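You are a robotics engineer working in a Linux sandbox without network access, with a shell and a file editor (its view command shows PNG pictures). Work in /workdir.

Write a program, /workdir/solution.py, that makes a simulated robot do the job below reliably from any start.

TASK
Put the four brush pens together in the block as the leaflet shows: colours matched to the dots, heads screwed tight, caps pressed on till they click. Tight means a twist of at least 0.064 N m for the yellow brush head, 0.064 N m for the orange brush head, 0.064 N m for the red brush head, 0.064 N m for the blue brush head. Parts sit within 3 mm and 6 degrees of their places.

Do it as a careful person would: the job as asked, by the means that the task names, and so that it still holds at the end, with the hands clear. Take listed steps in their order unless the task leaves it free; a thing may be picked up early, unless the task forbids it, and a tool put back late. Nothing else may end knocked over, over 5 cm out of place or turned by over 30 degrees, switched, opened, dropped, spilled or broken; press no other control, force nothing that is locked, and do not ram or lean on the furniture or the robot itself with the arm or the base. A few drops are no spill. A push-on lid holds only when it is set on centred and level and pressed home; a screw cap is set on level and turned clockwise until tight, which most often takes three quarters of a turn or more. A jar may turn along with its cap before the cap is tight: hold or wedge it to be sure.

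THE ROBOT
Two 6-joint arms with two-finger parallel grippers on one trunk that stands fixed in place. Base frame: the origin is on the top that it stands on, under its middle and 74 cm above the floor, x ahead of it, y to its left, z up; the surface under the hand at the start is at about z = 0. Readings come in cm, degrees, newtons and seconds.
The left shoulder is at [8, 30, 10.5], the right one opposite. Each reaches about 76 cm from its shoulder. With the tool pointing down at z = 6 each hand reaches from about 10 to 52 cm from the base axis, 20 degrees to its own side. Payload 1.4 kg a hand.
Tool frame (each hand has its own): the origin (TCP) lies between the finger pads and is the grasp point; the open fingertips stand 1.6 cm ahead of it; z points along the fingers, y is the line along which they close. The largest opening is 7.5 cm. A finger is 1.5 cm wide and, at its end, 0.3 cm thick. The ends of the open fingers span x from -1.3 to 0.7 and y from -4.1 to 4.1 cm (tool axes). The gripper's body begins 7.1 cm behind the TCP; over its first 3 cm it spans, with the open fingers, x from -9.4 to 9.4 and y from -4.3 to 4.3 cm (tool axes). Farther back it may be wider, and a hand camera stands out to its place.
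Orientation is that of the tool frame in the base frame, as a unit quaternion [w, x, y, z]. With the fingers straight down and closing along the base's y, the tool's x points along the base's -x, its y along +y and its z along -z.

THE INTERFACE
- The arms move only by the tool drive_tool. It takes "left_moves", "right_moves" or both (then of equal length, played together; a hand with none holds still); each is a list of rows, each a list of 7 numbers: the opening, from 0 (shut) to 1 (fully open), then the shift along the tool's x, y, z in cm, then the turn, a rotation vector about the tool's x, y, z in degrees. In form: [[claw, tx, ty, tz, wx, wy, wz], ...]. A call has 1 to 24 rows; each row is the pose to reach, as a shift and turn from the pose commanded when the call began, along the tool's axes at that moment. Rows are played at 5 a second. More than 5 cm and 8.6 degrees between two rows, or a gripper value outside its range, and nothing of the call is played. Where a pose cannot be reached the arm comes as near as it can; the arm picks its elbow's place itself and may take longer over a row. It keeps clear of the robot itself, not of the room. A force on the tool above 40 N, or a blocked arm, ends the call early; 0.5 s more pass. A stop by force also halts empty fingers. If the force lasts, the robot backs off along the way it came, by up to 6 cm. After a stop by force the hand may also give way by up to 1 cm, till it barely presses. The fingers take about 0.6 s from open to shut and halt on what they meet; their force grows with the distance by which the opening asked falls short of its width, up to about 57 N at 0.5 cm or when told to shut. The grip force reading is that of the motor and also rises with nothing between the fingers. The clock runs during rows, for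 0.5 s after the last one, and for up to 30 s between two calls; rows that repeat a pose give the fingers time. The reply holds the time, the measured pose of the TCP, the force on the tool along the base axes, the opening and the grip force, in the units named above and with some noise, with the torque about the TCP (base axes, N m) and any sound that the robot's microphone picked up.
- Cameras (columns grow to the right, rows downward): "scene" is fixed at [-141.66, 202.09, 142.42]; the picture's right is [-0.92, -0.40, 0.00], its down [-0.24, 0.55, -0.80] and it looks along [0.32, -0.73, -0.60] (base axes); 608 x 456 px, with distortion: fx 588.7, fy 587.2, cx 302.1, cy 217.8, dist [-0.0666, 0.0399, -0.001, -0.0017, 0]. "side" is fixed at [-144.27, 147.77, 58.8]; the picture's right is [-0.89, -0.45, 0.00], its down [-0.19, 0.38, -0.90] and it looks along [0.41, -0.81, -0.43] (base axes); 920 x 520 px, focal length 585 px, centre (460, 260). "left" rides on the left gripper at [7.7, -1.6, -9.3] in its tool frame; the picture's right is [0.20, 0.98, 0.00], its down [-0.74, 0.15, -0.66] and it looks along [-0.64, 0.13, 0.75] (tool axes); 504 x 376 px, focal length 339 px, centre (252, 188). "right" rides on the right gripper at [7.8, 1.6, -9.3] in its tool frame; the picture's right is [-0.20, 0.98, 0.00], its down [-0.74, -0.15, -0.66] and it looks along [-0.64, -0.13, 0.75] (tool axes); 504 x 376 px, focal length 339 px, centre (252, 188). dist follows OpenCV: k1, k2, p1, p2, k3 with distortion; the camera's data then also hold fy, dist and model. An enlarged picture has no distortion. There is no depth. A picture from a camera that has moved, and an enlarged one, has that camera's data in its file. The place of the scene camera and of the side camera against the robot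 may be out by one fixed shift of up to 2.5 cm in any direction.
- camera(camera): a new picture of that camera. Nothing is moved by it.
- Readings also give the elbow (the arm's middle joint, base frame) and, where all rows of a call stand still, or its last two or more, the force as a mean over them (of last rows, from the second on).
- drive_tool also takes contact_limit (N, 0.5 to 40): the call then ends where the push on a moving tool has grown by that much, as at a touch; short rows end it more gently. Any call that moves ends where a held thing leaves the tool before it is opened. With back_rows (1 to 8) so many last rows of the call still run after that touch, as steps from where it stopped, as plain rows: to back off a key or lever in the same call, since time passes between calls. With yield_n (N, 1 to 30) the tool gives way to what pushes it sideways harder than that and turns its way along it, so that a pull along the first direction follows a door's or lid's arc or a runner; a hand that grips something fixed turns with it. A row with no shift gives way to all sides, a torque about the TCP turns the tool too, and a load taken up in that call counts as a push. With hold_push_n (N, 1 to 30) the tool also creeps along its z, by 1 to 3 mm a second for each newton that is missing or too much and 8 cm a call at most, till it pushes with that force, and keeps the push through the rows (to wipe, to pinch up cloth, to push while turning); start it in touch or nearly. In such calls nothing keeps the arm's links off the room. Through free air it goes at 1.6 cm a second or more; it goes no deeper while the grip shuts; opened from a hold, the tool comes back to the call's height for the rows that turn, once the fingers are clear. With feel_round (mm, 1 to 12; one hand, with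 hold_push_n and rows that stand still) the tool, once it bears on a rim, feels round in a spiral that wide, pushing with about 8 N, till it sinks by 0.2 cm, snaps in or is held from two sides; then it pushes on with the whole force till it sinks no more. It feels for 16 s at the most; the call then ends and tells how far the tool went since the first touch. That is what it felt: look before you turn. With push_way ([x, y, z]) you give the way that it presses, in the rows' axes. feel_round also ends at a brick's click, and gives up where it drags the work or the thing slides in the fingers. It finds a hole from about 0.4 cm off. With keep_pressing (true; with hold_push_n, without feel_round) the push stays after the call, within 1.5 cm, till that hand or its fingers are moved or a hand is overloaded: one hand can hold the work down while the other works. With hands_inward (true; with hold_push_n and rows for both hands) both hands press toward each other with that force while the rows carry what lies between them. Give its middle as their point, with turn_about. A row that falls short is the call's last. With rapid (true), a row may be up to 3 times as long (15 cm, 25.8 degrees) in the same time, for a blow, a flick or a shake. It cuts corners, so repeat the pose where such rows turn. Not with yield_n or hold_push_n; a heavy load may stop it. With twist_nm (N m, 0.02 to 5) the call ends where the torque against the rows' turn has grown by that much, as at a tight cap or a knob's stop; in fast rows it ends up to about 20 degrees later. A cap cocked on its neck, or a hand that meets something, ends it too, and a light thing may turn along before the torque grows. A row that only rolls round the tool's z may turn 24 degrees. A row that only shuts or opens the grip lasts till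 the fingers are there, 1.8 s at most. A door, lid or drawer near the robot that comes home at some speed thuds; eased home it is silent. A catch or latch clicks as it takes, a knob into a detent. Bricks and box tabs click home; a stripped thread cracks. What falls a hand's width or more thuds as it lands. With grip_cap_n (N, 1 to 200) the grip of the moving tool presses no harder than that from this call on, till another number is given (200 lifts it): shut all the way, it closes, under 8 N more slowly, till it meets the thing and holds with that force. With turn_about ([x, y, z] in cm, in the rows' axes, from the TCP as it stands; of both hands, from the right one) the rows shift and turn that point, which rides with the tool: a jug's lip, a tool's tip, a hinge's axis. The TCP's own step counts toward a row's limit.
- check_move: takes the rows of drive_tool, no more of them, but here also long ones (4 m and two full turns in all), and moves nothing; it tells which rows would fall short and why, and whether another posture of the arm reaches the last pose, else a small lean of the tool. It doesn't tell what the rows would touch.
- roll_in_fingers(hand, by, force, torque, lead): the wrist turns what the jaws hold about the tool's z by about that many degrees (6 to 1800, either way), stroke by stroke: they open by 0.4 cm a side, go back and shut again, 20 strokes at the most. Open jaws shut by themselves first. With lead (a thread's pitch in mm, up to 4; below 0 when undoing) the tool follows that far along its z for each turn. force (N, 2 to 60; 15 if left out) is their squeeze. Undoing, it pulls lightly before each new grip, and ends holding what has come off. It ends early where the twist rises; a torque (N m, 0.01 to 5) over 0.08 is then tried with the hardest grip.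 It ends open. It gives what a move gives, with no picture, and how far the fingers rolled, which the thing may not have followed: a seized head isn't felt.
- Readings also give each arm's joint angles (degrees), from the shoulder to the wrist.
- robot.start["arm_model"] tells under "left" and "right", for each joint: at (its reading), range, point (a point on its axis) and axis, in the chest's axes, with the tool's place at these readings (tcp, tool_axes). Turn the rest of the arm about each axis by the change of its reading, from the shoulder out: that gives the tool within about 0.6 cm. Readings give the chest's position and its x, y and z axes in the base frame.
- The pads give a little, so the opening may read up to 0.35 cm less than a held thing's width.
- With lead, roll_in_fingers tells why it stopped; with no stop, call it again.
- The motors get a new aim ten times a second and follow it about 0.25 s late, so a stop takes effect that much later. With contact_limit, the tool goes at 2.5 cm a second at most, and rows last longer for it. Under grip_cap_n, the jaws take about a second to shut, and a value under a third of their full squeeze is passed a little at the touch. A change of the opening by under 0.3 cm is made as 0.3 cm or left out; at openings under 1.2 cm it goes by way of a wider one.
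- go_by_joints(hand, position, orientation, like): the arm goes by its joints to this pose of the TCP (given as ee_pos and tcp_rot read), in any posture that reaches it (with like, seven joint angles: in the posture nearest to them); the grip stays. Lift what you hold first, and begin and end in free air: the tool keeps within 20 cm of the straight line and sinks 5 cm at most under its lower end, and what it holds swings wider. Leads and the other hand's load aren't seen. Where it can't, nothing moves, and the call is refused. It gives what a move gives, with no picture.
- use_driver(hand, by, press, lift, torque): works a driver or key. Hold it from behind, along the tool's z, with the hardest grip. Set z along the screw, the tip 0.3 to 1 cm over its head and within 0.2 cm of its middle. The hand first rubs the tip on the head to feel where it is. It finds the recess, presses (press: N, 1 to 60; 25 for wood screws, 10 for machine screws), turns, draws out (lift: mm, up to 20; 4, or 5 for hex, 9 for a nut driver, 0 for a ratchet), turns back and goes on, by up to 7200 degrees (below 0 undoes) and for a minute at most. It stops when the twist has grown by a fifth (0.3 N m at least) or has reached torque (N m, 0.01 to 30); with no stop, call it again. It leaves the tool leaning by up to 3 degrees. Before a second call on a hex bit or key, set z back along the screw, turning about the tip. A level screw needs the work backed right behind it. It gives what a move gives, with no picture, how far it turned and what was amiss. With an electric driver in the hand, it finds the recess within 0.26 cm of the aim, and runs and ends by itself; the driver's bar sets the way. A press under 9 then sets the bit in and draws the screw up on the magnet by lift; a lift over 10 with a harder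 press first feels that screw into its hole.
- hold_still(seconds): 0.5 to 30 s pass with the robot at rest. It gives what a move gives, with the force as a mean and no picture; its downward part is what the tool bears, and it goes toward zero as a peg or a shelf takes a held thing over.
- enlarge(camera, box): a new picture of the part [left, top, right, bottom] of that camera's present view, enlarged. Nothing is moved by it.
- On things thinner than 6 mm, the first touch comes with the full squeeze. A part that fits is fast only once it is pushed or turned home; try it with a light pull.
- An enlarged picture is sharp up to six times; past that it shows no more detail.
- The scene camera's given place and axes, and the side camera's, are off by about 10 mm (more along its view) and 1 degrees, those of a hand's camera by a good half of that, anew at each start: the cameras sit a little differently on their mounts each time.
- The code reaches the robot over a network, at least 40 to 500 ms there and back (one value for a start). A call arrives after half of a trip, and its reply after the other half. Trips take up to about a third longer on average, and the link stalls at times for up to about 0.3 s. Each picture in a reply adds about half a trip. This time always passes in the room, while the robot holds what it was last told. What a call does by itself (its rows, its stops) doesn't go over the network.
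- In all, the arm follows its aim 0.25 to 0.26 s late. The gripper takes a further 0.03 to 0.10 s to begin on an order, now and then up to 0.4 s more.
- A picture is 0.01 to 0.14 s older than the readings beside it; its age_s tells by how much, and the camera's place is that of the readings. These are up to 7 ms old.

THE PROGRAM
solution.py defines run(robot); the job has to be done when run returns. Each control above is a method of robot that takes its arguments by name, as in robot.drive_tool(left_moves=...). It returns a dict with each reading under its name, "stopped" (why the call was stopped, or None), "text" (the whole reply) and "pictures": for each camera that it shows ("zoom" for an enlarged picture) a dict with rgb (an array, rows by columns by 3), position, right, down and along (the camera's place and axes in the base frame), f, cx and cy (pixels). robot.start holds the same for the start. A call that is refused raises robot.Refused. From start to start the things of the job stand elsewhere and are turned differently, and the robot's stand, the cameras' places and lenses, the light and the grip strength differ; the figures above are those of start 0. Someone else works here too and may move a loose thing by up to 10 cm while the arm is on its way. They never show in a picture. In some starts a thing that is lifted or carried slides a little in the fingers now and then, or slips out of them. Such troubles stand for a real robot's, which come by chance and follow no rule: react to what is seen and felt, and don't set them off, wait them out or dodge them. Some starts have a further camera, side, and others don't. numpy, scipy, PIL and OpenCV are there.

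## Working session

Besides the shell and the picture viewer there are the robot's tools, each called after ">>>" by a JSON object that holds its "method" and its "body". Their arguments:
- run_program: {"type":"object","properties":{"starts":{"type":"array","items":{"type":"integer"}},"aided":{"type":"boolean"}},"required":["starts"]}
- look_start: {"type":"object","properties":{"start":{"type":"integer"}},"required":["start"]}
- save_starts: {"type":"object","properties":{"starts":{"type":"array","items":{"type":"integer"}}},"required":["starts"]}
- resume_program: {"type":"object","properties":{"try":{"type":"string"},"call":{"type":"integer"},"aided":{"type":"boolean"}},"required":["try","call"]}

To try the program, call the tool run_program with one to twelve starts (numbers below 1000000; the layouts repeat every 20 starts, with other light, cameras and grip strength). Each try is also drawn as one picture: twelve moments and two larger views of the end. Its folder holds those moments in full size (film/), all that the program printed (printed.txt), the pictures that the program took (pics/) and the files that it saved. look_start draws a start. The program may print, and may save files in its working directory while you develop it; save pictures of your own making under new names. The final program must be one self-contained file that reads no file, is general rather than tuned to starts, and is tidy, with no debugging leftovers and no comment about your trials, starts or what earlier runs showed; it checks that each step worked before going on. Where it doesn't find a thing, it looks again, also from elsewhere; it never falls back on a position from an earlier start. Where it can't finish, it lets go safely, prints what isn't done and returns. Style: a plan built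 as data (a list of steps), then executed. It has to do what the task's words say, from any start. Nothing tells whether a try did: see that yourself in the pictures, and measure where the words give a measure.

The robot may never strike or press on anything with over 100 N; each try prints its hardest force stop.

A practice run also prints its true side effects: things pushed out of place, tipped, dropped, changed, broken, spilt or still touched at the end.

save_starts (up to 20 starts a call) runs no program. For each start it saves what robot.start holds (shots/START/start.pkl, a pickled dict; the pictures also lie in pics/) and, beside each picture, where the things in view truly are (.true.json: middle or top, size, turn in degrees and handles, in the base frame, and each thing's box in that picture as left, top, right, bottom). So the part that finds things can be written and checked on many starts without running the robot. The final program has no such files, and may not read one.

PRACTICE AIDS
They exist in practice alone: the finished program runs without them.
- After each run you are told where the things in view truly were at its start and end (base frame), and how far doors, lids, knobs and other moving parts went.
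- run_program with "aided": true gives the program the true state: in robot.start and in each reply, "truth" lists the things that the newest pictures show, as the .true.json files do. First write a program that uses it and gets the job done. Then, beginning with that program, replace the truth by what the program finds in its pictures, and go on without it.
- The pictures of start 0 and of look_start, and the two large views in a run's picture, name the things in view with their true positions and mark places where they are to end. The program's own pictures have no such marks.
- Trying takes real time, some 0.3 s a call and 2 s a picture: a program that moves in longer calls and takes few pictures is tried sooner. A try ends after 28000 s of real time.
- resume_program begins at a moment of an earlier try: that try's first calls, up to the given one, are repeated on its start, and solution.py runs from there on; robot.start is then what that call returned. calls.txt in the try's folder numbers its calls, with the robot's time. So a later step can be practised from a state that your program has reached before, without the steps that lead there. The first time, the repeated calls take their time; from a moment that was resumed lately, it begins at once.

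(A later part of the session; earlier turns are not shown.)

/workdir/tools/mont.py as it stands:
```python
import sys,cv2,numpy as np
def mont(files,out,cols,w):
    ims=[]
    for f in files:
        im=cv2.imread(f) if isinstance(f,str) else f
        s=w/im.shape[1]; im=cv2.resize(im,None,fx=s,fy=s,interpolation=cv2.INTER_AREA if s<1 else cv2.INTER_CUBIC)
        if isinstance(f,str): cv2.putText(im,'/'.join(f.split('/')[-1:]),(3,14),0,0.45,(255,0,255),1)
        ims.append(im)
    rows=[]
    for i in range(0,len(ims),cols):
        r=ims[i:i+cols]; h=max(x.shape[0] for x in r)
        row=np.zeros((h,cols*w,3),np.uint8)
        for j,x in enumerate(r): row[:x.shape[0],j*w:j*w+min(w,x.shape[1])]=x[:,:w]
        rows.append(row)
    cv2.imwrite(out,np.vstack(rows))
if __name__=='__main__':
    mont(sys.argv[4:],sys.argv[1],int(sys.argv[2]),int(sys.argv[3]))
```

```bash
cd /workdir && cat src/i_measure.py src/j_handle.py
```

```text
# ------------------------------------------------------------ measuring parts

SURE = 4.0


def fit_part(cell, shots, part, shift, turn, frame=None):
    frame = part.frame if frame is None else frame
    others = cell.bench.bodies([part]) + [(arm.load.pieces, arm.load.frame) for arm in cell.arms.values()
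                                          if arm.load not in (None, part)]
    return Fit(shots, part.pieces, frame, part.spread(frame, shift, turn), apply(frame, part.length / 2 * EZ), others, 3.0)


def roughness(cell, shot, part, frame):
    """How uneven the end looks that should have the bore: a bore does, a flat end does not. None if it is hidden."""
    frame = frame @ part.end_for_end if part.kind == "barrel" else frame
    face = apply(frame, lathe((0.2, 0), (0.4, 0), (0.55, 0)))
    seen = in_sight(shot, face, cell.bench.bodies([part]), 3)
    if -frame[:3, 2] @ unit(shot.camera[:3, 3] - frame[:3, 3]) < 0.4 or not seen.all():
        return None
    light = ndimage.map_coordinates(cv2.GaussianBlur(shot.rgb.max(2), (0, 0), 1.2), shot.project(face).T[::-1], order=1)
    low, high = np.percentile(light, (8, 92))
    return (high - low) / (high + 0.1)


def closer_if_unsure(cell, shots, part):
    """Enlarged pictures of a cap or barrel whose ends are still to be told apart."""
    unsure = part.kind in ("cap", "barrel") and part.sureness < SURE
    return [cell.enlarge(shot, part.middle, part.length + 3.0) for shot in shots if unsure]


def is_reversed(cell, shots, part):
    """Weighs what the pictures say on which end of a part is which. True if they were mistaken."""
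    for sign, frame in ((1, part.frame), (-1, part.frame @ part.end_for_end)):
        for shot in shots:
            fit = fit_part(cell, [shot], part, 0.06, 1.5, frame)
            rough = roughness(cell, shot, part, fit.frame)
            note("ends", part, sign, fit.quality, fit.count, rough)
            part.sureness += sign * (fit.quality / 0.06 + (0 if rough is None else np.clip(rough / 0.08 - 1.75, -1, 1)))
    note("sureness", part.sureness)
    mistaken, part.sureness = part.sureness < 0, abs(part.sureness)
    return mistaken


def two_views(cell, part):
    """Near pictures of a loose part from two sides, each yielded while its camera is still in place."""
    axis, middle, sights = part.frame[:3, 2], part.middle, []
    ends = [part.point(t * part.length) + 0.5 * EZ for t in (0.15, 0.85)]
    end_on = part.kind in ("cap", "barrel") and part.sureness < SURE

    def cost(q, sight):
        alike = sum(6 * np.maximum(sight @ earlier - 0.75, 0) / 0.25 for earlier in sights)
        return alike - 4 * end_on * len(sights) * np.minimum(np.abs(sight @ axis), 0.75)

    for elevation in ((55, 90), (25, 65)):
        for distance, targets in (((14, 22), ends), ((14, 34), [middle + 0.5 * EZ])):
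            shot = cell.look_at(cell.nearest_first(middle), middle, distance, elevation, cost=cost, skip=[part],
                                must_see=targets)
            if shot is not None:
                sights.append(unit(middle - shot.camera[:3, 3]))
                yield shot
                break


def inspect(cell, part):
    """Measures a loose part and what lies round it; looks for it if it is not where it was."""
    for _ in range(5):
        if part.frame is None:
            cell.search([part], part.last_seen)
        shots, near = [], []
        for shot in two_views(cell, part):
            shots.append(shot)
            near += closer_if_unsure(cell, [shot], part)
        for shift, turn in ((0.4, (8, 8, 15)), (1.2, 22.0)):
            fit = fit_part(cell, shots, part, shift, turn)
            note("inspect try", part, fit.match, fit.count)
            if fit.count > 30 and fit.match > 0.58 and all(still_there(cell, s, part, fit.frame) for s in shots):
                part.frame = fit.frame
                if is_reversed(cell, near, part) or (part.kind == "cartridge" and part.frame[2, 2] < -0.8):
                    part.frame = part.frame @ part.end_for_end
                note("inspect", part, fit.match, fit.count)
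                part.mounted = cell.bench.on_pen(part)
                return check_neighbours(cell, shots[0], part)
        part.lose()
        for shot in shots[::-1]:
            recognise(shot, cell.bench)
    raise Trouble(f"the {part.name} cannot be made out")


def still_there(cell, shot, part, frame=None):
    """False if the picture should show the part at its pose and does not."""
    fit = fit_part(cell, [shot], part, 0.08, 1.5, frame)
    return fit.seen < 0.25 or fit.match > 0.42


def check_neighbours(cell, shot, part):
    """Notes parts that have come to lie near a measured one."""
    kept = part.frame, part.sureness
    recognise(shot, cell.bench)
    part.frame, part.sureness = kept


def squared(grip):
    """A part's pose in the tool's frame as two flat pads leave it."""
    axis, height = unit(grip[:3, 2] * (1, 0, 1)), apply(inv(grip), PAD)[2]
    return pose(apply(grip, height * EZ) * (1, 0, 1) - height * axis, np.stack([np.cross(EY, axis), EY, axis], 1))


def gauge(cell, arm, shots, must=True):
    """Measures how the held part sits in the fingers."""
    part, tool, fits = arm.load, arm.tool, []
    guess = tool @ squared(arm.grip)
    for shift, turn in ((0.3, 6.0), (0.7, 25.0)):
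        spread = np.zeros((6, 5))
        spread[:3, :3], spread[3:, 3:] = guess[:3, :3] * (shift, 0.07, shift), guess[:3, :2] * (0.8, turn) * DEG
        fits.append(Fit(shots, part.pieces, guess, spread, apply(tool, PAD), cell.bench.bodies(), 3.0))
    fit = fits[fits[1].quality > fits[0].quality + 0.04]
    note("gauge", part, fit.match, fit.count, fits.index(fit), as_six(inv(guess) @ fit.frame) / np.repeat([1, DEG], 3))
    if fit.match > 0.45 and fit.count > 20:
        part.frame, arm.grip = fit.frame, inv(tool) @ fit.frame
    elif must:
        raise Trouble(f"the {part.name} is not seen in the fingers")


def fit_pen(cell, shots, parts, lean=0.4):
    """Measures how the parts of one pen, taken together, stand in their hole."""
    if not parts:
        return
    base, guess = parts[0].frame, cell.bench.seat(parts[0])
    pieces = [piece.moved(inv(base) @ part.frame) for part in parts for piece in part.pieces]
    others = cell.bench.bodies(parts) + [(arm.load.pieces, arm.load.frame) for arm in cell.arms.values() if arm.load]
    spread = parts[0].spread(guess, (0.08, 0.08, 0.04), (lean, lean, 0.3))
    fit = Fit(shots, pieces, guess, spread, apply(guess, 1.5 * EZ), others, 3.0)
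    note("pen", parts[0], fit.match, fit.count, fit.error * (0.08, 0.08, 0.04, lean, lean, 0.3))
    if fit.match > 0.45:
        for part in parts:
            part.frame = fit.frame @ inv(base) @ part.frame


def measure(cell, part, arms=()):
    """Measures how a part sits on its pen: with these arms' cameras as they stand, else from two sides."""
    bench, pen = cell.bench, cell.bench.pen(part)
    over = max(bench.off_seat(part)[1], 0)
    point = apply(bench.seat(part), (over + max(part.length - 2.5, 1.5)) * EZ)
    for attempt in range(not arms, 3):
        views = [cell.look(arm) for arm in arms] if not attempt else [
            cell.look_at([arm], point, (13, 26), (5, 40), skip=pen + [part], avoid=cell.other(arm).q[None],
                         cost=lambda q, sight: (attempt - 1) * cell.rng.uniform(0, 3, len(q)))
            for arm in cell.nearest_first(point)]
        shots = [shot for shot in views if shot is not None]
        fit_pen(cell, shots, pen)
        if pen:
            shots = [cell.enlarge(shot, point, 8.0) for shot in shots]
        fits = [fit_part(cell, shots, part, (0.1, 0.1, 0.4), 0.6 if part.kind == "cartridge" else 2.0,
                         bench.seat(part) @ pose(height * EZ)) for height in np.arange(over, -0.5, -0.7)]
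        fit = max(fits, key=lambda fit: fit.quality * min(fit.count, 60))
        if fit.match > 0.6 and fit.count > 40:
            part.frame = fit.frame
            note("placed", part, fit.match, fit.count, np.array(bench.off_seat(part)) / (1, 1, DEG))
            part.mounted = bench.on_pen(part)
            if part.mounted:
                return
        note("measure failed", part, fit.match, fit.count)
    part.lose()
    raise Trouble(f"the {part.name} is not on its pen")


# --------------------------------------------------------- picking and placing

SQUEEZE = {"barrel": 25, "cartridge": 20, "head": 25, "cap": 20}
HOVER = 1.2
LOWER_TO = {"barrel": 2.0, "cartridge": 7.3, "head": -0.3, "cap": -0.2}  # over the seat
HIGHEST = {"barrel": 1.5, "cartridge": 4.0, "head": 0.8, "cap": 0.8}  # over the seat, to let go
CRAMPED = 0.22


def reach_for(arm, tool, part):
    """Brings the open fingers round a part along a straight line, steering on the way."""
    away, free = arm.offset(tool, PAD), arm.force
    for distance in (2.6, 1.8, 1.0, 0.5, 0.0):
        if distance < np.linalg.norm(away) - 0.3:
            step = shifted(tool, distance * unit(away))
            stopped, miss = arm.glide(step, speed=4.0)["stopped"], np.linalg.norm(arm.offset(step, PAD))
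            if stopped or miss > 0.6 or (miss > 0.25 and np.linalg.norm(arm.force - free) > 8):
                raise Trouble(f"the fingers met something on their way to the {part.name}")
            if distance:
                arm.steer(step, PAD)


def lower(arm, tool, point, mouth, end):
    """Lowers a point of the tool, steering till it is at the mouth. Returns the height over the pose where it bears."""
    free = arm.force[2]
    for height in np.r_[np.arange(mouth + HOVER - 0.3, end + 0.1, -0.3), end]:
        step = shifted(tool, height * EZ)
        if arm.glide(step, speed=1.6)["stopped"]:
            raise Trouble(f"the {arm.hand} arm was stopped on its way down")
        short = arm.offset(step, point)[2]
        note("lower", height, arm.offset(step, point), arm.force, free)
        if short > 0.35 or (short > 0.12 and arm.force[2] > free + 5):
            break
        if height > mouth + 0.1:
            arm.steer(step, point)
            free = arm.force[2]
    return arm.offset(tool, point)[2]


def pick(cell, part, transfer):
    arm, (frame, tool, side_room) = cell.arms[transfer.hand], transfer.pick
    opening = 2 * (part.radius + side_room)
    cell.approach(arm, tool, opening)
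    shot = cell.look(arm)
    if not still_there(cell, shot, part):
        part.lose()
        recognise(shot, cell.bench)
        raise Trouble(f"the {part.name} is no longer where it was")
    reach_for(arm, tool, part)
    arm.set_opening(0.0, SQUEEZE[part.kind])
    note("grip", part, arm.width, arm.force, arm.offset(tool, PAD), np.arccos(-(inv(frame) @ tool)[2, 2]) / DEG)
    if not -0.5 < arm.width - 2 * part.radius < 0.3:
        arm.set_opening(opening)
        part.lose()
        raise Trouble(f"the fingers did not close on the {part.name}")
    arm.load, arm.grip, arm.tries, part.held = part, squared(inv(arm.tool) @ frame), 0, True
    arm.glide(shifted(tool, transfer.source.rise * EZ), speed=4.0, rest=0)
    cell.back_out(arm)
    return arm


def let_go(cell, arm, side_room):
    part, arm.load = arm.load, None
    part.held, part.mounted = False, cell.bench.on_pen(part)
    arm.set_opening(2 * (part.radius + side_room))
    cell.back_out(arm)


def tool_for(arm, frame, like):
    """The tool's pose that puts the held part at a frame, with the part's spin that brings it nearest to like."""
    tools = frame @ spins(arm.load.kind, 1) @ inv(arm.grip)
    return tools[np.einsum("nij,ij->n", tools[:, :3, :3], like[:3, :3]).argmax()]


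def easiest(cell, arm, frames, rise):
    """Of some poses for the held part, the one that suits the present grip best, and the tool's; or None."""
    part = arm.load
    tools = frames[:, None] @ spins(part.kind) @ inv(arm.grip)
    scores = ease(cell, arm, tools, 2 * part.radius + 1.0, rise, cell.bench.obstacles()) * (1 - np.abs(tools[..., 2, 1]))
    best = np.unravel_index((scores * cell.rng.uniform(0.8, 1, scores.shape)).argmax(), scores.shape)
    return (frames[best[0]], tools[best], 0.5) if scores[best] > 0 else None


def lay_down(cell, arm, frame, like, side_room):
    """Puts the held part down on the mat."""
    frame = shifted(frame, 0.08 * EZ)
    cell.arrive(arm, shifted(tool_for(arm, frame, like), 2.0 * EZ))
    gauge(cell, arm, [cell.look(arm)], must=False)
    tool = tool_for(arm, frame, like)
    tools = pose(np.arange(0, 0.6, 0.1)[:, None] * EZ) @ tool
    fine = ease(cell, arm, tools, 2 * (arm.load.radius + side_room), 0.0, cell.bench.obstacles()) > 0
    if not fine.any():
        raise Trouble(f"the {arm.load.name} has turned in the fingers")
    cell.make_room(arm, arm.model.joints(tools)[0])
    arm.glide(shifted(tool, 1.2 * EZ), speed=4.0, rest=0)
    arm.glide(tools[fine.argmax()], speed=2.0)
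    note("laid", arm.load, fine.argmax(), arm.offset(tool, PAD), arm.force)
    let_go(cell, arm, side_room)


def put_aside(cell, arm):
    """Puts the held part on the mat: lying if the grip allows it, else standing."""
    part = arm.load
    spots = np.array(free_spots(cell.bench, part)).reshape(-1, 3)
    standing = pose(spots[:, None], about(2, np.arange(0, 90, 30) * DEG)).reshape(-1, 4, 4)
    for frames in [lying_frames(part, spot) for spot in spots] + [standing] * (len(spots) > 0):
        place = easiest(cell, arm, frames, 2.0)
        if place is not None:
            return lay_down(cell, arm, *place)
    raise Trouble(f"there is no place to put the {part.name} down")


def fingertip_poses(point, most_tilt):
    """Poses, by spin and tilt, that put the shut fingertips on a level spot; and by tilt the point that touches."""
    tilts = np.arange(0, most_tilt + 1, 5) * DEG
    tips = np.array([(min(0.1 + 3 * tilt, 0.55), 0, 1.55) for tilt in tilts])
    return pose(point) @ spins("cap")[:, None] @ pose(axes=about(1, -tilts) @ DOWN) @ pose(-tips), tips


def roll_free(cell, part, source):
    """Rolls a lying part away from what it lies against, under the shut fingertips. False if that would not help."""
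    bench, solids, options = cell.bench, cell.bench.obstacles([part]), []
    top = part.point(1.3 if part.kind == "head" else part.length / 2) + part.radius * EZ
    for way in [] if part.upright else unit(np.cross(EZ, part.frame[:3, 2])) * [[1], [-1]]:
        later = shifted(part.frame, 1.1 * way)
        gain = Station(cell, part, later).best
        if gaps(part.balls(later)[:, :3], 0.0, solids).min() < 0.8 * part.radius or gain < source.best + 0.1:
            continue
        for arm, behind in itertools.product(cell.arms.values(), (0.3, 0.0)):
            tools, tips = fingertip_poses(top - behind * way, 45)
            scores = np.minimum(*(ease(cell, arm, shifted(tools, d * way), 0.0, 1.5, solids) for d in (0, 2.4)))
            scores = np.minimum(scores, 0.5) * tools[..., 2, 2] ** 4 * (1 + behind) * (1.2 + gain)
            scores /= 1 + 2 * (bench.level(top + 2 * way) != bench.level(top))
            s, t = np.unravel_index(scores.argmax(), scores.shape)
            options.append((scores[s, t], arm, tools[s, t], tips[t], way))
    score, arm, tool, tip, way = max(options, key=lambda option: option[0], default=(0,) * 5)
    note("roll", part, source.best, score, way)
    if score <= 0:
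        return False
    arm.set_opening(0.0, 20)
    cell.arrive(arm, shifted(tool, HOVER * EZ))
    touch = lower(arm, tool, tip, 0.0, -0.2)
    arm.glide(shifted(tool, 2.4 * way + (min(touch, 0.1) - 0.2) * EZ), speed=1.5)
    note("rolled", touch, arm.offset(tool, tip), arm.force)
    part.frame = shifted(part.frame, way)
    arm.glide(shifted(tool, 2.4 * way + HOVER * EZ), speed=4.0, rest=0)
    cell.back_out(arm)
    return True


def watch(cell, arm, tools, points):
    """Brings the other hand's camera to where it sees points from the side while the arm has these poses."""
    watcher, middle = cell.other(arm), np.mean(points, 0)
    own = unit((middle - (tools[0] @ arm.model.mount)[:3, 3]) * (1, 1, 0))
    pen = [part for part in cell.bench.resting() if np.linalg.norm((part.middle - middle)[:2]) < 2]

    def cost(q, sight):
        return 3 * (unit(sight * (1, 1, 0)) @ own) ** 2 + (arm.tries > 1) * cell.rng.uniform(0, 2, len(q))

    for distance, elevation in (((15, 23), (20, 42)), ((15, 34), (0, 55))):
        q = cell.viewpoint(watcher, middle, distance, elevation, cost, points, pen, arm.model.joints(np.array(tools))[0])
        if q is not None and cell.route(watcher, q) is not None:
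            cell.travel(watcher, q)
            if watcher.opening < MAX_OPEN:
                watcher.set_opening(MAX_OPEN)
            return [watcher]
    return []


def measure_held(cell, arm, watchers, lean=0.4):
    """Measures the held part and the pen that it is to join."""
    part, shots = arm.load, [cell.look(each) for each in [arm] + watchers]
    fit_pen(cell, shots, cell.bench.pen(part), lean)
    gauge(cell, arm, shots)
    if is_reversed(cell, closer_if_unsure(cell, shots, part), part):
        arm.grip, part.frame = arm.grip @ part.end_for_end, part.frame @ part.end_for_end
        raise Trouble(f"the {part.name} is held the wrong way up")


def line_up(cell, arm, watchers, like):
    """Holds the part over its seat, measuring both and correcting.

    Returns the tool's pose at the seat, and how far over the seat the fingers can bring the part.
    """
    part, bench, mouth = arm.load, cell.bench, MOUTH[arm.load.kind]
    heights = np.arange(0, HIGHEST[part.kind], 0.1)
    for _ in range(4):
        measure_held(cell, arm, watchers)
        tool = tool_for(arm, pose(apply(bench.seat(part), mouth * EZ) - mouth * EZ, bench.block[:3, :3]), like)
        fine = ease(cell, arm, pose(heights[:, None] * EZ) @ tool, arm.width, 0.0, bench.obstacles()) > 0
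        if not fine.any():
            raise Trouble(f"the {part.name} has turned in the fingers")
        over = shifted(tool, (mouth + HOVER) * EZ)
        change = as_six(inv(part.frame) @ over @ arm.grip)
        note("line up", part, change / np.repeat([1, DEG], 3), heights[fine.argmax()])
        arm.glide(over, speed=4.0, turn=20.0)
        if np.linalg.norm(change[:3]) < 0.7 and np.linalg.norm(change[3:]) < 4 * DEG:
            return tool, heights[fine.argmax()] + 0.1
    raise Trouble(f"the {part.name} does not stay in line")


def set_on(cell, arm, like):
    """Sets the held part into or onto its place in the block and lets it go."""
    part, bench = arm.load, cell.bench
    mouth, goal = MOUTH[part.kind], bench.seat(part)
    tool = tool_for(arm, goal, like)
    over = shifted(tool, (mouth + HOVER) * EZ)
    arm.tries += 1
    cell.arrive(arm, over)
    watchers = watch(cell, arm, [over, tool, cell.way_out(arm, tool, 4.0)],
                     [apply(goal, (mouth + height) * EZ) for height in (0.1, 1.5)])
    for _ in range(4):
        tool, lowest = line_up(cell, arm, watchers, tool)
        lower(arm, tool, arm.grip[:3, 3], mouth, LOWER_TO[part.kind] if lowest < 0.2 else max(LOWER_TO[part.kind], lowest))
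        measure_held(cell, arm, watchers, 1.5)
        aside, over, _ = bench.off_seat(part)
        note("reached", part, aside, over)
        if part.kind in SLOTS and (bench.on_pen(part) or (part.kind == "cartridge" and aside < 0.17)):
            arm.set_opening(0.0, 40)
            arm.push(tool, apply(arm.grip, apply(inv(arm.grip), PAD) * EZ), lowest, 28.0)
            measure_held(cell, arm, watchers, 1.5)
        elif bench.on_pen(part):
            arm.glide(shifted(tool, arm.offset(tool, PAD)[2] * EZ), rest=0)
        if bench.on_pen(part):
            let_go(cell, arm, SIDE_ROOM[0][0])
            return measure(cell, part, [arm] + watchers)
        if part.kind == "cap" and aside < 0.3 and over > mouth - 0.4:
            part.sureness = min(part.sureness, SURE) - 3
        arm.glide(shifted(tool, (mouth + HOVER) * EZ), speed=3.0)
    raise Trouble(f"the {part.name} does not go in")


def take(cell, part, more_solids=()):
    """Finds a part and picks it up. Returns the arm and the transfer, or None if it turns out to be on its pen."""
    for rolls in range(4):
        if cell.bench.in_rack(part) and not part.troubles:
            part.sureness = SURE
        else:
            inspect(cell, part)
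        if part.mounted:
            return None
        source = Station(cell, part, part.frame)
        transfer = plan_transfer(cell, part, source, more_solids)
        if (transfer is None or transfer.worth < CRAMPED) and rolls < 3 and roll_free(cell, part, source):
            continue
        if transfer is not None:
            return pick(cell, part, transfer), transfer
        break
    raise Trouble(f"no hand can take the {part.name} where it is")


def mount(cell, part):
    """Takes a part from where it is to its place in the block, by way of the mat if it must."""
    for arm in (arm for arm in cell.arms.values() if arm.load is not None):
        seat = shifted(cell.bench.seat(part), 0.6 * HIGHEST[part.kind] * EZ)
        place = easiest(cell, arm, seat[None], MOUTH[part.kind] + HOVER - 0.6 * HIGHEST[part.kind])
        if arm.load is part and arm.tries < 2 and place is not None:
            set_on(cell, arm, place[1])
        else:
            put_aside(cell, arm)
    for _ in range(5):
        taken = None if part.mounted else take(cell, part)
        if taken is None:
            return
        arm, transfer = taken
        if transfer.target.final:
            set_on(cell, arm, transfer.place[1])
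        else:
            lay_down(cell, arm, *transfer.place)
    raise Trouble(f"the {part.name} cannot be turned to suit a hand")
```

```bash
cd /workdir && cat src/k_finish.py src/l_plan.py exp/dev.py exp/full.py b.sh n.sh; cat tools/ed.py tools/tr.py tools/held.py tools/pics.py
```

```text
# ------------------------------------------------------- pressing and screwing

HOME = 0.17  # how far over its seat a part that is home may be measured
TIGHT = 0.064  # N m


def press(cell, part, depth, most):
    """Presses a part down with the shut fingertips, to a depth under its seat or the most force. True if it clicked."""
    bench, arms = cell.bench, list(cell.arms.values())
    top, proud = apply(bench.seat(part), part.length * EZ), max(bench.off_seat(part)[1], 0)
    solids = bench.obstacles(bench.pen(part) + [part])
    tools, tips = fingertip_poses(top, 75)
    lever = np.linalg.norm(top[:2] - (tools @ np.append(-WRIST_TO_TCP - WRIST * EZ, 1))[..., :2], axis=-1)
    scores = np.array([np.minimum(ease(cell, arm, tools, 0.0, proud + 1.5, solids), 0.6) * (1 - lever / 30)
                       * (1 - 0.003 * np.linalg.norm(arm.tool[:3, 3] - top)) for arm in arms])
    h, s, t = np.unravel_index(scores.argmax(), scores.shape)
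    if scores[h, s, t] <= 0:
        raise Trouble(f"no hand can press the {part.name}")
    arm, tool, clicks = arms[h], tools[s, t], arms[h].clicks
    note("press", part, arm.hand, 5 * t, lever[s, t], scores[h, s, t])
    arm.set_opening(0.0, 20)
    cell.arrive(arm, shifted(tool, (proud + HOVER) * EZ))
    height = lower(arm, tool, tips[t], proud, -depth)
    if arm.clicks == clicks:
        height = arm.push(tool, tips[t], -depth, most, till_click=True)
    part.frame = bench.seat(part) @ pose(np.clip(height, 0, proud) * EZ)
    arm.glide(shifted(tool, (proud + 1.5) * EZ), speed=5.0, rest=0)
    cell.back_out(arm)
    return arm.clicks > clicks


def press_home(cell, part):
    """Presses a barrel or cartridge till it is seen to be home."""
    for depth, most in ((0.15, 28.0), (0.7, 32.0), (1.3, 35.0)):
        if cell.bench.off_seat(part)[1] > HOME:
            press(cell, part, depth, most)
            measure(cell, part)
    if cell.bench.off_seat(part)[1] > 1.5 * HOME:
        raise Trouble(f"the {part.name} does not go home")


def press_till_click(cell, part):
    """Presses a cap till it clicks; failing that, it has to be home after the hardest press."""
    clicked = press(cell, part, 0.8, 30.0) or press(cell, part, 1.4, 35.0)
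    measure(cell, part)
    if cell.bench.off_seat(part)[1] > (1.5 if clicked else 0.5) * HOME:
        raise Trouble(f"the {part.name} has not clicked home")


def plan_stroke(cell, part):
    """The arm and its poses, 5 degrees apart, for a long clockwise stroke about a head with the hand upright."""
    solids, best = cell.bench.obstacles(cell.bench.pen(part) + [part]), (0, None, None)
    tilts, middle = np.arange(0, 61, 5) * DEG, apply(cell.bench.seat(part), 1.75 * EZ)
    tools = pose(middle) @ spins("head", 5)[::-1] @ pose(axes=about(1, -tilts) @ DOWN)[:, None] @ pose(-PAD)
    for arm in cell.arms.values():
        for tilt, circle, fine in zip(tilts, tools, ease(cell, arm, tools, 3.6, 0.0, solids) > 0.2):
            for first in np.flatnonzero(fine):
                run = np.roll(np.arange(len(fine)), -first)[:31]
                q = solve(arm.hand, circle[run])[0]
                smooth = np.abs(np.diff(q, axis=0, prepend=q[:1])).max(1) < 20 * DEG
                count = np.logical_and.accumulate(fine[run] & smooth).sum()
                worth = (count - 7) * (1 - tilt / (70 * DEG)) / (1 + 0.1 * np.ptp(q[:count, :5], axis=0).sum())
                if worth > best[0]:
                    best = (worth, arm, circle[run[:count]])
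    if best[1] is None:
        raise Trouble(f"no hand can turn the {part.name}")
    return best[1:]


def feel_twist(arm, stroke):
    """Turns through the first 25 degrees of a stroke. Returns the twist against that at two places, in N m.

    It shows both in the torque reading and in how far the soft wrist trails its command.
    """
    twists = []
    for leg in (stroke[1:4], stroke[4:6]):
        arm.trace(leg)
        trail = rotvec(arm.tool[:3, :3] @ leg[-1, :3, :3].T)[2]
        twists.append((arm.torque[2] + trail / (120 * Arm.GIVE[5])) / 2)
        note("twist", arm.torque[2], trail / DEG, arm.offset(leg[-1], PAD), arm.force, arm.width)
    return np.array(twists)


def screw_tight(cell, part):
    """Turns a head clockwise, stroke by stroke, till it twice withstands well over the twist that is asked."""
    arm, stroke = plan_stroke(cell, part)
    note("screw", part, arm.hand, len(stroke), np.arccos(-stroke[0, 2, 2]) / DEG)
    opening, turns, firm = 3.6, 0.0, 0
    cell.approach(arm, stroke[0], opening)
    cell.make_room(arm, arm.model.joints(stroke)[0])
    cell.look(arm)
    reach_for(arm, stroke[0], part)
    idle = feel_twist(arm, stroke)
    arm.trace(stroke[5::-1], rest=0)
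    while firm < 2:
        if turns > 8:
            raise Trouble(f"the {part.name} does not come tight")
        pressed = shifted(stroke, -0.08 * min(turns, 4) * EZ)
        try:
            arm.set_opening(0.0, np.clip(17 + 8 * (turns - 3.8), 17, 32))
            if abs(arm.width - 2 * part.radius) > 0.5:
                raise Trouble(f"the fingers did not close on the {part.name}")
            twist = feel_twist(arm, shifted(pressed, -0.08 * EZ)) - idle
            firm = firm + 1 if twist.min() > 1.3 * TIGHT and twist.mean() > 1.8 * TIGHT else 0
            note("stroke", turns, twist, firm)
            last = 5 if firm else len(stroke) - 1
            if not firm:
                arm.trace(shifted(pressed[6:], -0.08 * EZ), turn=55.0, rest=0, rapid=True)
        finally:
            arm.set_opening(opening)
        turns += last * 5 / 360
        arm.trace(pressed[last::-1], turn=75.0, rapid=True)
    cell.back_out(arm)
    part.frame = cell.bench.seat(part)
    measure(cell, part)
    if cell.bench.off_seat(part)[1] > (1.5 if turns > 2 else 1.0) * HOME:
        raise Trouble(f"the {part.name} is stuck on its thread")


# ------------------------------------------------------------------- the plan

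Step = collections.namedtuple("Step", "kind colour actions")
PLAN = ([Step("barrel", colour, (mount, press_home)) for colour in COLOURS[::-1]]
        + [Step("cartridge", colour, (mount, press_home)) for colour in COLOURS]
        + [Step("head", colour, (mount, screw_tight)) for colour in COLOURS[::-1]]
        + [Step("cap", colour, (mount, press_till_click)) for colour in COLOURS])


def recover(cell):
    """Takes both hands into free air; a part that is already in its pen stays there."""
    for arm in cell.arms.values():
        if arm.load is not None and cell.bench.on_pen(arm.load):
            let_go(cell, arm, SIDE_ROOM[0][0])
        elif cell.clearance(arm, arm.aim[None], alone=True)[0] < 1.0:
            cell.back_out(arm)


def attempt(cell, action, tries, part=None):
    """Does something, recovering and beginning again when it goes wrong. True if it worked."""
    for count in range(tries + 1):
        try:
            if count:
                recover(cell)
            if count < tries:
                action()
                return True
        except (Trouble, cell.robot.Refused) as trouble:
            note("TROUBLE", trouble)
            print(f"Setback: {trouble}")
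            if part is not None:
                part.troubles += 1
    return False


def get_ready(cell):
    """Finds the bench, calibrates both arms on it and looks for all parts."""
    if cell.bench.frame is None:
        for arm in cell.arms.values():
            arm.glide(shifted(arm.tool @ pose(axes=about(1, -10 * DEG)), 3.5 * EZ), speed=6.0, rest=0)
            cell.retire(arm)
        cell.find_bench()
    for arm in sorted(cell.arms.values(), key=lambda arm: -len(arm.model.views)):
        cell.survey(arm)


def clear_early(cell, part):
    """Moves a loose part to a free spot if the pens are going to bar the way to it."""
    bench = cell.bench
    pens = [Solid(bench.block @ pose((*hole, 8.3)), (1.1, 8.3)) for hole in HOLES]
    if part.frame is None or part.held or min(pen.distance(part.middle) for pen in pens) > 10:
        return
    if Station(cell, part, part.frame, more_solids=pens).best < 1.5 * CRAMPED:
        arm, transfer = take(cell, part, pens)
        lay_down(cell, arm, *transfer.place)


def free_hands(cell):
    for arm in cell.arms.values():
        if arm.load is not None:
            put_aside(cell, arm)


def carry_out(cell, step):
    part = cell.bench.parts[step.kind, step.colour]
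    if not part.done and all(lower.done for lower in cell.bench.pen(part)):
        note("STEP", part, save_state(cell))
        part.done = attempt(cell, lambda: [action(cell, part) for action in step.actions], 7, part)
        attempt(cell, lambda: free_hands(cell), 3)


def run(robot):
    cell = Cell(robot)
    parts = list(cell.bench.parts.values())
    if attempt(cell, lambda: get_ready(cell), 2):
        attempt(cell, lambda: cell.search(parts), 1)
        for part in parts:
            note("found", part)
            attempt(cell, lambda: clear_early(cell, part), 1)
            attempt(cell, lambda: free_hands(cell), 3)
        for _, stage in itertools.groupby(PLAN, key=lambda step: step.kind):
            for step in 2 * list(stage):
                carry_out(cell, step)
    for arm in cell.arms.values():
        attempt(cell, lambda: cell.retire(arm), 2)
    left = [part.name for part in parts if not part.done]
    print("Not done: " + ", ".join(left) if left else "All four pens are put together.")

import pickle,time,traceback,os,sys,io
np.set_printoptions(precision=2,suppress=True,linewidth=250,legacy='1.25') if np.__version__>='2' else np.set_printoptions(precision=2,suppress=True,linewidth=250)
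NAMES={'barrel':'pen barrel','cartridge':'ink cartridge','head':'brush head','cap':'brush cap'}
class Rec:
    me=None
    def __init__(s,robot):
        s.r=robot; s.start=robot.start; s.Refused=robot.Refused; s.f=open('log.pkl','wb'); s.n=0; s.t=0; s.truth={}; s.txt=open('notes.txt','w'); Rec.me=s; s._w('start',{},robot.start)
    def _w(s,name,k,r):
        s.t=r.get('t',s.t); s.truth.update({x['name']:x for x in r.get('truth') or []}); s.last=r
        r=dict(r); r['pictures']={c:{**{a:b for a,b in p.items() if a!='rgb'},'png':cv2.imencode('.png',np.ascontiguousarray(p['rgb']))[1] if c not in('scene','side') else None} for c,p in (r.get('pictures') or {}).items()}
        if name in('camera','enlarge') and 'cell' in s.__dict__: r['state']=state_of(s.cell)
        pickle.dump((name,k,r),s.f); s.f.flush()
        if name not in('camera','enlarge','start'):
            x=[l for l in r['text'].split('\n') if l and not l.startswith(('t:','left_','right_','chest','head pan','left joints allow','right joints allow'))]
            if x: note('TEXT',name,*x)
    def world(s):
        b=s.__dict__.get('cell') and s.cell.bench
        if not b or b.frame is None: return np.eye(4)
        try: B=pickle.load(open('/workdir/exp/boards.pkl','rb'))[int(os.getcwd().split('start')[-1])%20]
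        except Exception: return np.eye(4)
        return B@inv(b.frame)
    def __getattr__(s,name):
        def f(**k):
            r=getattr(s.r,name)(**k); s.n+=1; s._w(name,k,r); return r
        return f
def note(*a):
    R=Rec.me; o=[]
    for x in a:
        if isinstance(x,Part):
            t=R and R.truth.get(x.colour+' '+NAMES[x.kind]); o.append(x.name)
            if t and x.frame is not None and a[0] in('inspect','placed','line up','found'): o.append('err%s'%(apply(R.world(),x.middle)-t['centre'])+' tilt%d'%t['tilt']+(' dir%.2f'%(x.frame[:3,2]@lying_axes((t['yaw']-90)*DEG)[:,2]) if t['tilt']>45 else ''))
        else: o.append('%.2f'%x if isinstance(x,(float,np.floating)) else str(x))
    if R: print('#%d t%.0f c%.0f'%(R.n,R.t,time.process_time()),*o,file=R.txt,flush=True)
    else: print(*o)
def state_of(cell):
    def plain(o,drop): return {k:v for k,v in vars(o).items() if k not in drop}
    return pickle.dumps(dict(bench=plain(cell.bench,('parts',)),parts={k:plain(p,('pieces','radius','length')) for k,p in cell.bench.parts.items()},arms={h:(plain(a,('robot','model','load')),vars(a.model),a.load and (a.load.kind,a.load.colour)) for h,a in cell.arms.items()}))
def put_state(cell,S):
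    S=pickle.loads(S); vars(cell.bench).update(S['bench'])
    for k,p in cell.bench.parts.items(): vars(p).update(S['parts'][k])
    for h,a in cell.arms.items(): A=S['arms'][h]; vars(a).update(A[0]); vars(a.model).update(A[1]); a.load=cell.bench.parts[A[2]] if len(A)>2 and A[2] else None
    return cell
def save_state(cell):
    open('state%d.pkl'%Rec.me.n,'wb').write(state_of(cell)); note('STATE')
def load_state(robot,files):
    import glob
    cell=robot.cell=Cell(robot)
    for f in [g for p in files for g in sorted(glob.glob('/workdir/runs/'+p))[::-1]]:
        put_state(cell,open(f,'rb').read())
        if all(np.linalg.norm(cell.arms[h].read[:3,3]-robot.start[h+'_ee_pos'])<.15 for h in HANDS): note('LOADED',f); return cell
    raise Exception('no state')
def zoom(cell,arm,point,half=45):
    s=cell.snap(arm); u,v=s.project(point); u=int(np.clip(u,half,504-half)); v=int(np.clip(v,half,376-half))
    cell.robot.enlarge(camera=arm.hand,box=[u-half,v-half,u+half,v+half])
def tr(p):
    t=Rec.me.truth.get(p.colour+' '+NAMES[p.kind]); return t and {k:v for k,v in t.items() if k not in('box','name','size')}
_run,_Cell=run,Cell
def run(robot):
    global Cell
    robot=Rec(robot); cell=robot.cell=_Cell(robot); Cell=lambda r: cell
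    try: _run(robot)
    except Exception: note(traceback.format_exc()); print(traceback.format_exc()[-500:])
    import resource; note('END',resource.getrusage(0).ru_maxrss//1000)
#!/bin/sh
cd /workdir && cat src/[a-z]_*.py exp/dev.py exp/$1.py > solution.py && python -m pyflakes solution.py 2>/dev/null | head; python -c "import ast;ast.parse(open('/workdir/solution.py').read())"
#!/bin/sh
# n.sh run start from to
grep -v 'joints allow\|found ' /workdir/runs/$(printf %03d $1)_start$2/notes.txt | awk -v a=${3:-0} -v b=${4:-99999} '{if($1~/^#/)n=substr($1,2)+0; if(n>=a&&n<=b)print}' | sed 's/ t[0-9]* c[0-9]*//; s/  */ /g; s/\[ /[/g' | cut -c1-200
import glob
def _f(f): return glob.glob('/workdir/src/'+f+'_*.py')[0] if len(f)==1 else f
def sub(f,a,b,n=1):
    f=_f(f); s=open(f).read(); assert a in s,(f,a); assert n==0 or s.count(a)==1,('many',f,a); open(f,'w').write(s.replace(a,b))
def between(f,a,b,new):
    f=_f(f); s=open(f).read(); i=s.index(a); j=s.index(b,i+1) if b else len(s); open(f,'w').write(s[:i]+new+s[j:])
exec(open('/workdir/tools/lib.py').read())
for a in sys.argv[1:]:
    r,s,n0,n1,*names=a.split(':'); L=load(r,s); print(a)
    for i in range(int(n0),int(n1)+1):
        n,k,R=L[i]; T={t['name']:t for t in R.get('truth') or []}; h='left' if 'left_moves' in k or k.get('camera')=='left' or k.get('hand')=='left' else 'right'
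        o=[i,n[:3],h[0]]
        if n[0] in 'dg': o+=[R['t'],R[h+'_ee_pos'],R[h+'_grip_width'],R[h+'_gripper_force'],k.get('grip_cap_n','')]
        for nm in names:
            c,kd=nm.split('_'); t=T.get(c+' '+NAMES[kd]); o.append('|' if not t else '| %s y%d t%d'%(t['centre'],t['yaw'],t['tilt']))
        print(*[str(x).replace(', ',' ') for x in o])
exec(open('/workdir/tools/lib.py').read())
FITS=[]; _F=Fit
class Fit(_F):
    def __init__(s,*a,**k): super().__init__(*a,**k); FITS.append(s)
ims=[]
for a in sys.argv[1:]:
    r,s,ns=a.split(':'); L=load(r,s); ns=list(map(int,ns.split(','))); c,shots=shots_at(L,ns); arm=[a for a in c.arms.values() if a.load][0]; p=arm.load; B=FITS[-len(ns):]
    fit_pen(c,shots,c.bench.pen(p)); gauge(c,arm,shots,False); t=truth_at(L,ns[-1],c,s,p); print(a,p.middle-t[0],t[1]['tilt'],[(round(b.match,2),b.count) for b in B])
    f=min(FITS[-2:],key=lambda f:np.abs(f.frame-p.frame).max())
    for sh in shots: ims.append(crop(sh,p.middle,[f]+B,half=int(min(188,.75*(p.length+2)*339/np.linalg.norm(sh.camera[:3,3]-p.middle))),size=376))
mont(ims,'/workdir/view/a.png',4,376)
exec(open('/workdir/tools/lib.py').read())
ims=[]
for a in sys.argv[1:]:
    r,s,ns=a.split(':'); L=load(r,s)
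    for n in map(int,ns.split(',')):
        im=np.ascontiguousarray(rgb_of(list(L[n][2]['pictures'].values())[0])[:,:,::-1]); cv2.putText(im,f'{s}#{n}',(3,14),0,.5,(255,0,255)); ims.append(im)
c=2 if len(ims)<5 else 3
mont(ims,'/workdir/view/a.png',c,1512//c)
```

```bash
cd /workdir && cat tools/lib.py | head -60; for s in 0 5 6 7; do echo == $s; grep -n 'reached .* head\|placed .* head\|measure failed .* head\|TROUBLE' runs/016_start$s/notes.txt | sed 's/ t[0-9]* c[0-9]*//; s/  */ /g; s/\[ /[/g' | cut -d: -f2- | awk '{k=$0; sub(/^#[0-9]+ /,"",k); if(k!=p)print; p=k}' | cut -c1-130 | grep -v 'cartridge is not seen' | head -48; done
```

```text
import sys,pickle,glob,os,json
sys.path.insert(0,'/workdir/tools')
from mont import mont
exec(open('/workdir/src/a_kin.py').read())
exec(open('/workdir/exp/common.py').read())
def load(run,start='*'):
    p=glob.glob(f'/workdir/runs/{int(run):03d}_start{start}')[0]
    L=[]
    with open(p+'/log.pkl','rb') as f:
        while True:
            try: L.append(pickle.load(f))
            except Exception: break
    return L
def rgb_of(p):
    if 'rgb' not in p: p['rgb']=cv2.imdecode(p['png'],1)
    return p['rgb']
for _f in sorted(glob.glob('/workdir/src/[b-z]_*.py')): exec(compile(open(_f).read(),_f,'exec'))
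def draw(shot,fits=(),scale=1,lines=()):
    im=cv2.resize((np.clip(shot.rgb,0,1)[:,:,::-1]**.8*255).astype(np.uint8),None,fx=scale,fy=scale,interpolation=cv2.INTER_CUBIC)
    def dot(p,c): cv2.circle(im,tuple(int(round(((x+.5)*scale-.5)*8)) for x in p),6,c,-1,cv2.LINE_AA,3)
    for f in fits:
        i=0
        for s,l,_ in getattr(f,'views',[]):
            if s is shot:
                for p,v in zip(l.pixels,f.votes[i:]): dot(p,(0,255,0) if v>.15 else (255,0,255))
            i+=len(l)
    for l in lines:
        for p in l.pixels: dot(p,(255,255,0))
    return im
def shape_normal(f,model,G,keys,extra=False):
    """normal equations for shape params with the fit's pose marginalised"""
    P0=model(G); A=[]
    if not hasattr(shape_normal,'c') or shape_normal.c[0]!=(dict(G),keys):
        D=[]
        for k in keys:
            P1=model({**G,k:G[k]+1e-5})
            D.append([(b.corners-a.corners)/1e-5 for a,b in zip(P0,P1)])
        shape_normal.c=((dict(G),keys),[np.array(x) for x in zip(*D)])
    D=shape_normal.c[1]; Jp=[];Js=[]
    for s,l,fl in f.views:
        ac=np.einsum('ni,nij->nj',l.normals,fl); X=np.c_[apply(inv(f.frame),l.points),np.ones(len(l))]
        d=np.zeros((len(l),len(keys),3))
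        for i in set(l.piece):
            m=np.flatnonzero(l.piece==i); C=P0[i].corners; pc=np.linalg.norm(X[m,None,:3]-C,axis=2); cc=np.linalg.norm(C[:,None]-C,axis=2)
            a,b=np.divmod((pc[:,:,None]+pc[:,None]-cc).reshape(len(m),-1).argmin(1),len(C)); t=(pc[np.arange(len(m)),a]/(cc[a,b]+1e-9))[:,None]
            d[m]=(D[i][:,a]*(1-t)+D[i][:,b]*t).transpose(1,0,2)@f.frame[:3,:3].T
        J=np.einsum('nkb,nb->nk',d,ac[:,:3])
        if extra:
            u=(l.pixels-s.centre); rad=(u*l.normals).sum(1)
            J=np.c_[J,rad/100,rad*(u**2).sum(1)/s.f**2/100,np.ones(len(l))*(l.material==5),np.ones(len(l))*(l.material==9)]
        Js.append(J); Jp.append(ac@f.spread)
    Js=np.vstack(Js);Jp=np.vstack(Jp); w=f.votes/(f.votes+.25)
    App=Jp.T@(w[:,None]*Jp)+np.eye(Jp.shape[1]); Aps=Jp.T@(w[:,None]*Js); K=np.linalg.solve(App,Aps).T
    return Js.T@(w[:,None]*Js)-K@Aps, Js.T@(w*f.miss)-K@(Jp.T@(w*f.miss)-f.error)
def gain_of(rgbs):
    m=np.median([x for x in map(mat_colour,rgbs) if x is not None],0); g=MAT_TINT/m; return g/g.mean()
NAMES={'barrel':'pen barrel','cartridge':'ink cartridge','head':'brush head','cap':'brush cap'}
def true_frame(t,kind):
    R=lying_axes((t['yaw']-90)*DEG)@about(1,(t['tilt']-90)*DEG) if t['tilt']>30 else about(2,t['yaw']*DEG)
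    return pose(t['centre'],R)@pose([0,0,-LENGTH[kind]/2])
== 0
#561 reached blue head 0.16 0.48
#566 placed blue head err[0.05 -0.09 -0.03] tilt0 0.84 192 [0.12 0.27 0.13]
#566 TROUBLE no free way for the left arm
#618 reached orange head 0.20 0.62
#625 placed orange head err[0.06 0.08 0.14] tilt0 0.67 276 [0.02 0.41 0.16]
#758 TROUBLE the orange head does not come tight
#945 placed orange head err[-0.02 -0.05 0.05] tilt0 0.76 366 [0.04 0.05 0.15]
#979 reached yellow head 0.22 0.64
#986 measure failed yellow head 0.03 12
#992 measure failed yellow head 0.07 35
#998 measure failed yellow head 0.08 39
#998 TROUBLE the yellow head is not on its pen
#1056 reached yellow head 0.13 0.61
#1063 placed yellow head err[0.05 0.08 0.03] tilt0 0.72 265 [0.05 0.37 0.31]
#1064 TROUBLE no free way for the left arm
#1142 placed yellow head err[-0.06 0.03 0.05] tilt0 0.67 286 [0.04 0.05 0.16]
#1218 placed blue head err[0.06 -0.01 0.05] tilt0 0.75 332 [0.04 0.05 0.07]
#1278 reached red head 0.07 0.48
#1283 measure failed red head 0.03 8
#1287 measure failed red head 0.07 17
#1293 measure failed red head 0.03 14
#1293 TROUBLE the red head is not on its pen
#1357 TROUBLE not found: red head
#1407 TROUBLE the right arm was stopped on its way: stopped in row 6 (right hand): the arm was blocked (forearm on something outsi
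#1417 TROUBLE the right arm was stopped on its way: stopped in row 2 (right hand): the arm was blocked (forearm on something outsi
#1419 TROUBLE the right arm was stopped on its way: stopped in row 5 (right hand): the arm was blocked; the commanded pose is now 
#1425 TROUBLE the right arm was stopped on its way: stopped in row 9 (right hand): the arm was blocked (forearm on something outsi
#1453 TROUBLE the right arm was stopped on its way: stopped in row 12 (right hand): the arm was blocked; the commanded pose is now
#1498 TROUBLE no free way for the right arm
== 5
#679 reached blue head 0.08 0.48
#684 placed blue head err[0.1 0.03 -0.03] tilt0 0.84 195 [0.05 0.26 0.1 ]
#684 TROUBLE no free way for the right arm
#716 reached orange head 0.16 0.68
#723 measure failed orange head 0.02 8
#729 measure failed orange head 0.07 26
#735 measure failed orange head 0.05 22
#735 TROUBLE the orange head is not on its pen
#867 reached orange head 0.20 0.64
#874 placed orange head err[0.03 0.03 0.09] tilt0 0.64 252 [0.01 0.38 0.56]
#973 placed orange head err[0.02 -0. 0.07] tilt0 0.71 277 [0.07 0.07 0.08]
#1020 reached yellow head 0.24 0.61
#1027 placed yellow head err[0.03 0.02 0.1 ] tilt0 0.64 283 [0.02 0.38 0.23]
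#1107 placed yellow head err[0.02 0.11 0.05] tilt0 0.71 335 [0.02 0.05 0.3 ]
#1180 placed blue head err[0.07 -0.01 0.08] tilt0 0.68 328 [0.08 0.09 0.22]
#1213 reached red head 0.05 0.34
#1220 placed red head err[0.1 -0.01 0.08] tilt0 0.78 409 [0.02 0.38 0.04]
#1298 placed red head err[0.02 0.01 0.06] tilt0 0.82 318 [0.16 0.06 0.11]
#1412 TROUBLE no free way for the right arm
== 6
#207 TROUBLE the red barrel is not on its pen
#710 reached blue head 0.08 0.69
#717 placed blue head err[-0.01 0.08 0.05] tilt0 0.77 394 [0.03 0.37 0.23]
#789 placed blue head err[0.02 -0.07 0.06] tilt0 0.85 404 [0.02 0.06 0.39]
#826 reached red head 0.12 0.65
#833 measure failed red head 0.22 58
#839 measure failed red head 0.08 40
#845 measure failed red head 0.18 63
#845 TROUBLE the red head is not on its pen
#879 reached red head 0.05 0.50
#884 placed red head err[0.01 -0.06 -0.03] tilt0 0.87 195 [0.08 0.29 0.07]
#884 TROUBLE no free way for the right arm
#936 reached yellow head 0.31 0.58
#941 placed yellow head err[-0.07 0. 0.12] tilt0 0.60 151 [0.05 0.42 1.02]
#1078 TROUBLE the yellow head does not come tight
#1390 placed yellow head err[-0.02 0.07 -0.03] tilt0 0.67 328 [0.09 -0.03 1.02]
#1526 TROUBLE the red head does not come tight
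#1530 TROUBLE the fingers met something on their way to the red head
#1661 TROUBLE the red head does not come tight
#1899 placed red head err[-0. -0.03 0.02] tilt0 0.75 283 [0.08 0.02 0.28]
#1927 reached orange head 0.22 0.50
#1932 placed orange head err[-0.14 -0.06 0.01] tilt0 0.78 173 [0.02 0.31 0.62]
#2006 placed orange head err[-0.02 0.1 -0.07] tilt0 0.75 194 [0.12 -0.07 0.08]
#2058 TROUBLE no free way for the right arm
#2251 TROUBLE the blue cap slipped out of the right hand
== 7
#132 TROUBLE the red barrel is not seen in the fingers
#611 reached blue head 0.03 0.37
#618 placed blue head err[-0.04 -0.04 0.06] tilt0 0.73 284 [0.03 0.38 0.54]
#702 placed blue head err[0.02 0.01 0.04] tilt0 0.78 374 [0.05 0.04 0.34]
#755 reached red head 0.06 0.59
#762 placed red head err[0.08 0.05 0.04] tilt0 0.64 263 [0.31 0.34 0.86]
#906 TROUBLE the red head does not come tight
#1819 reached orange head 0.22 0.63
#1826 placed orange head err[-0.08 -0. 0.14] tilt0 0.65 265 [0.02 0.44 0.28]
#1931 placed orange head err[-0.31 0.03 0.11] tilt0 0.71 193 [0.14 0.11 0.17]
#1962 reached yellow head 0.10 0.65
#1969 placed yellow head err[-0.08 0.1 0.07] tilt0 0.62 215 [0.01 0.37 0.58]
#2043 placed yellow head err[-0.27 0.12 0.07] tilt0 0.75 197 [0.02 0.07 1.17]
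#2128 placed red head err[-0.06 0.08 0.04] tilt0 0.69 262 [0.29 0.04 0.22]
#2310 TROUBLE the orange cap does not go in
#2495 TROUBLE the fingers met something on their way to the red cap
#2617 TROUBLE the red cap does not go in
#2726 TROUBLE the blue cap slipped out of the right hand
```

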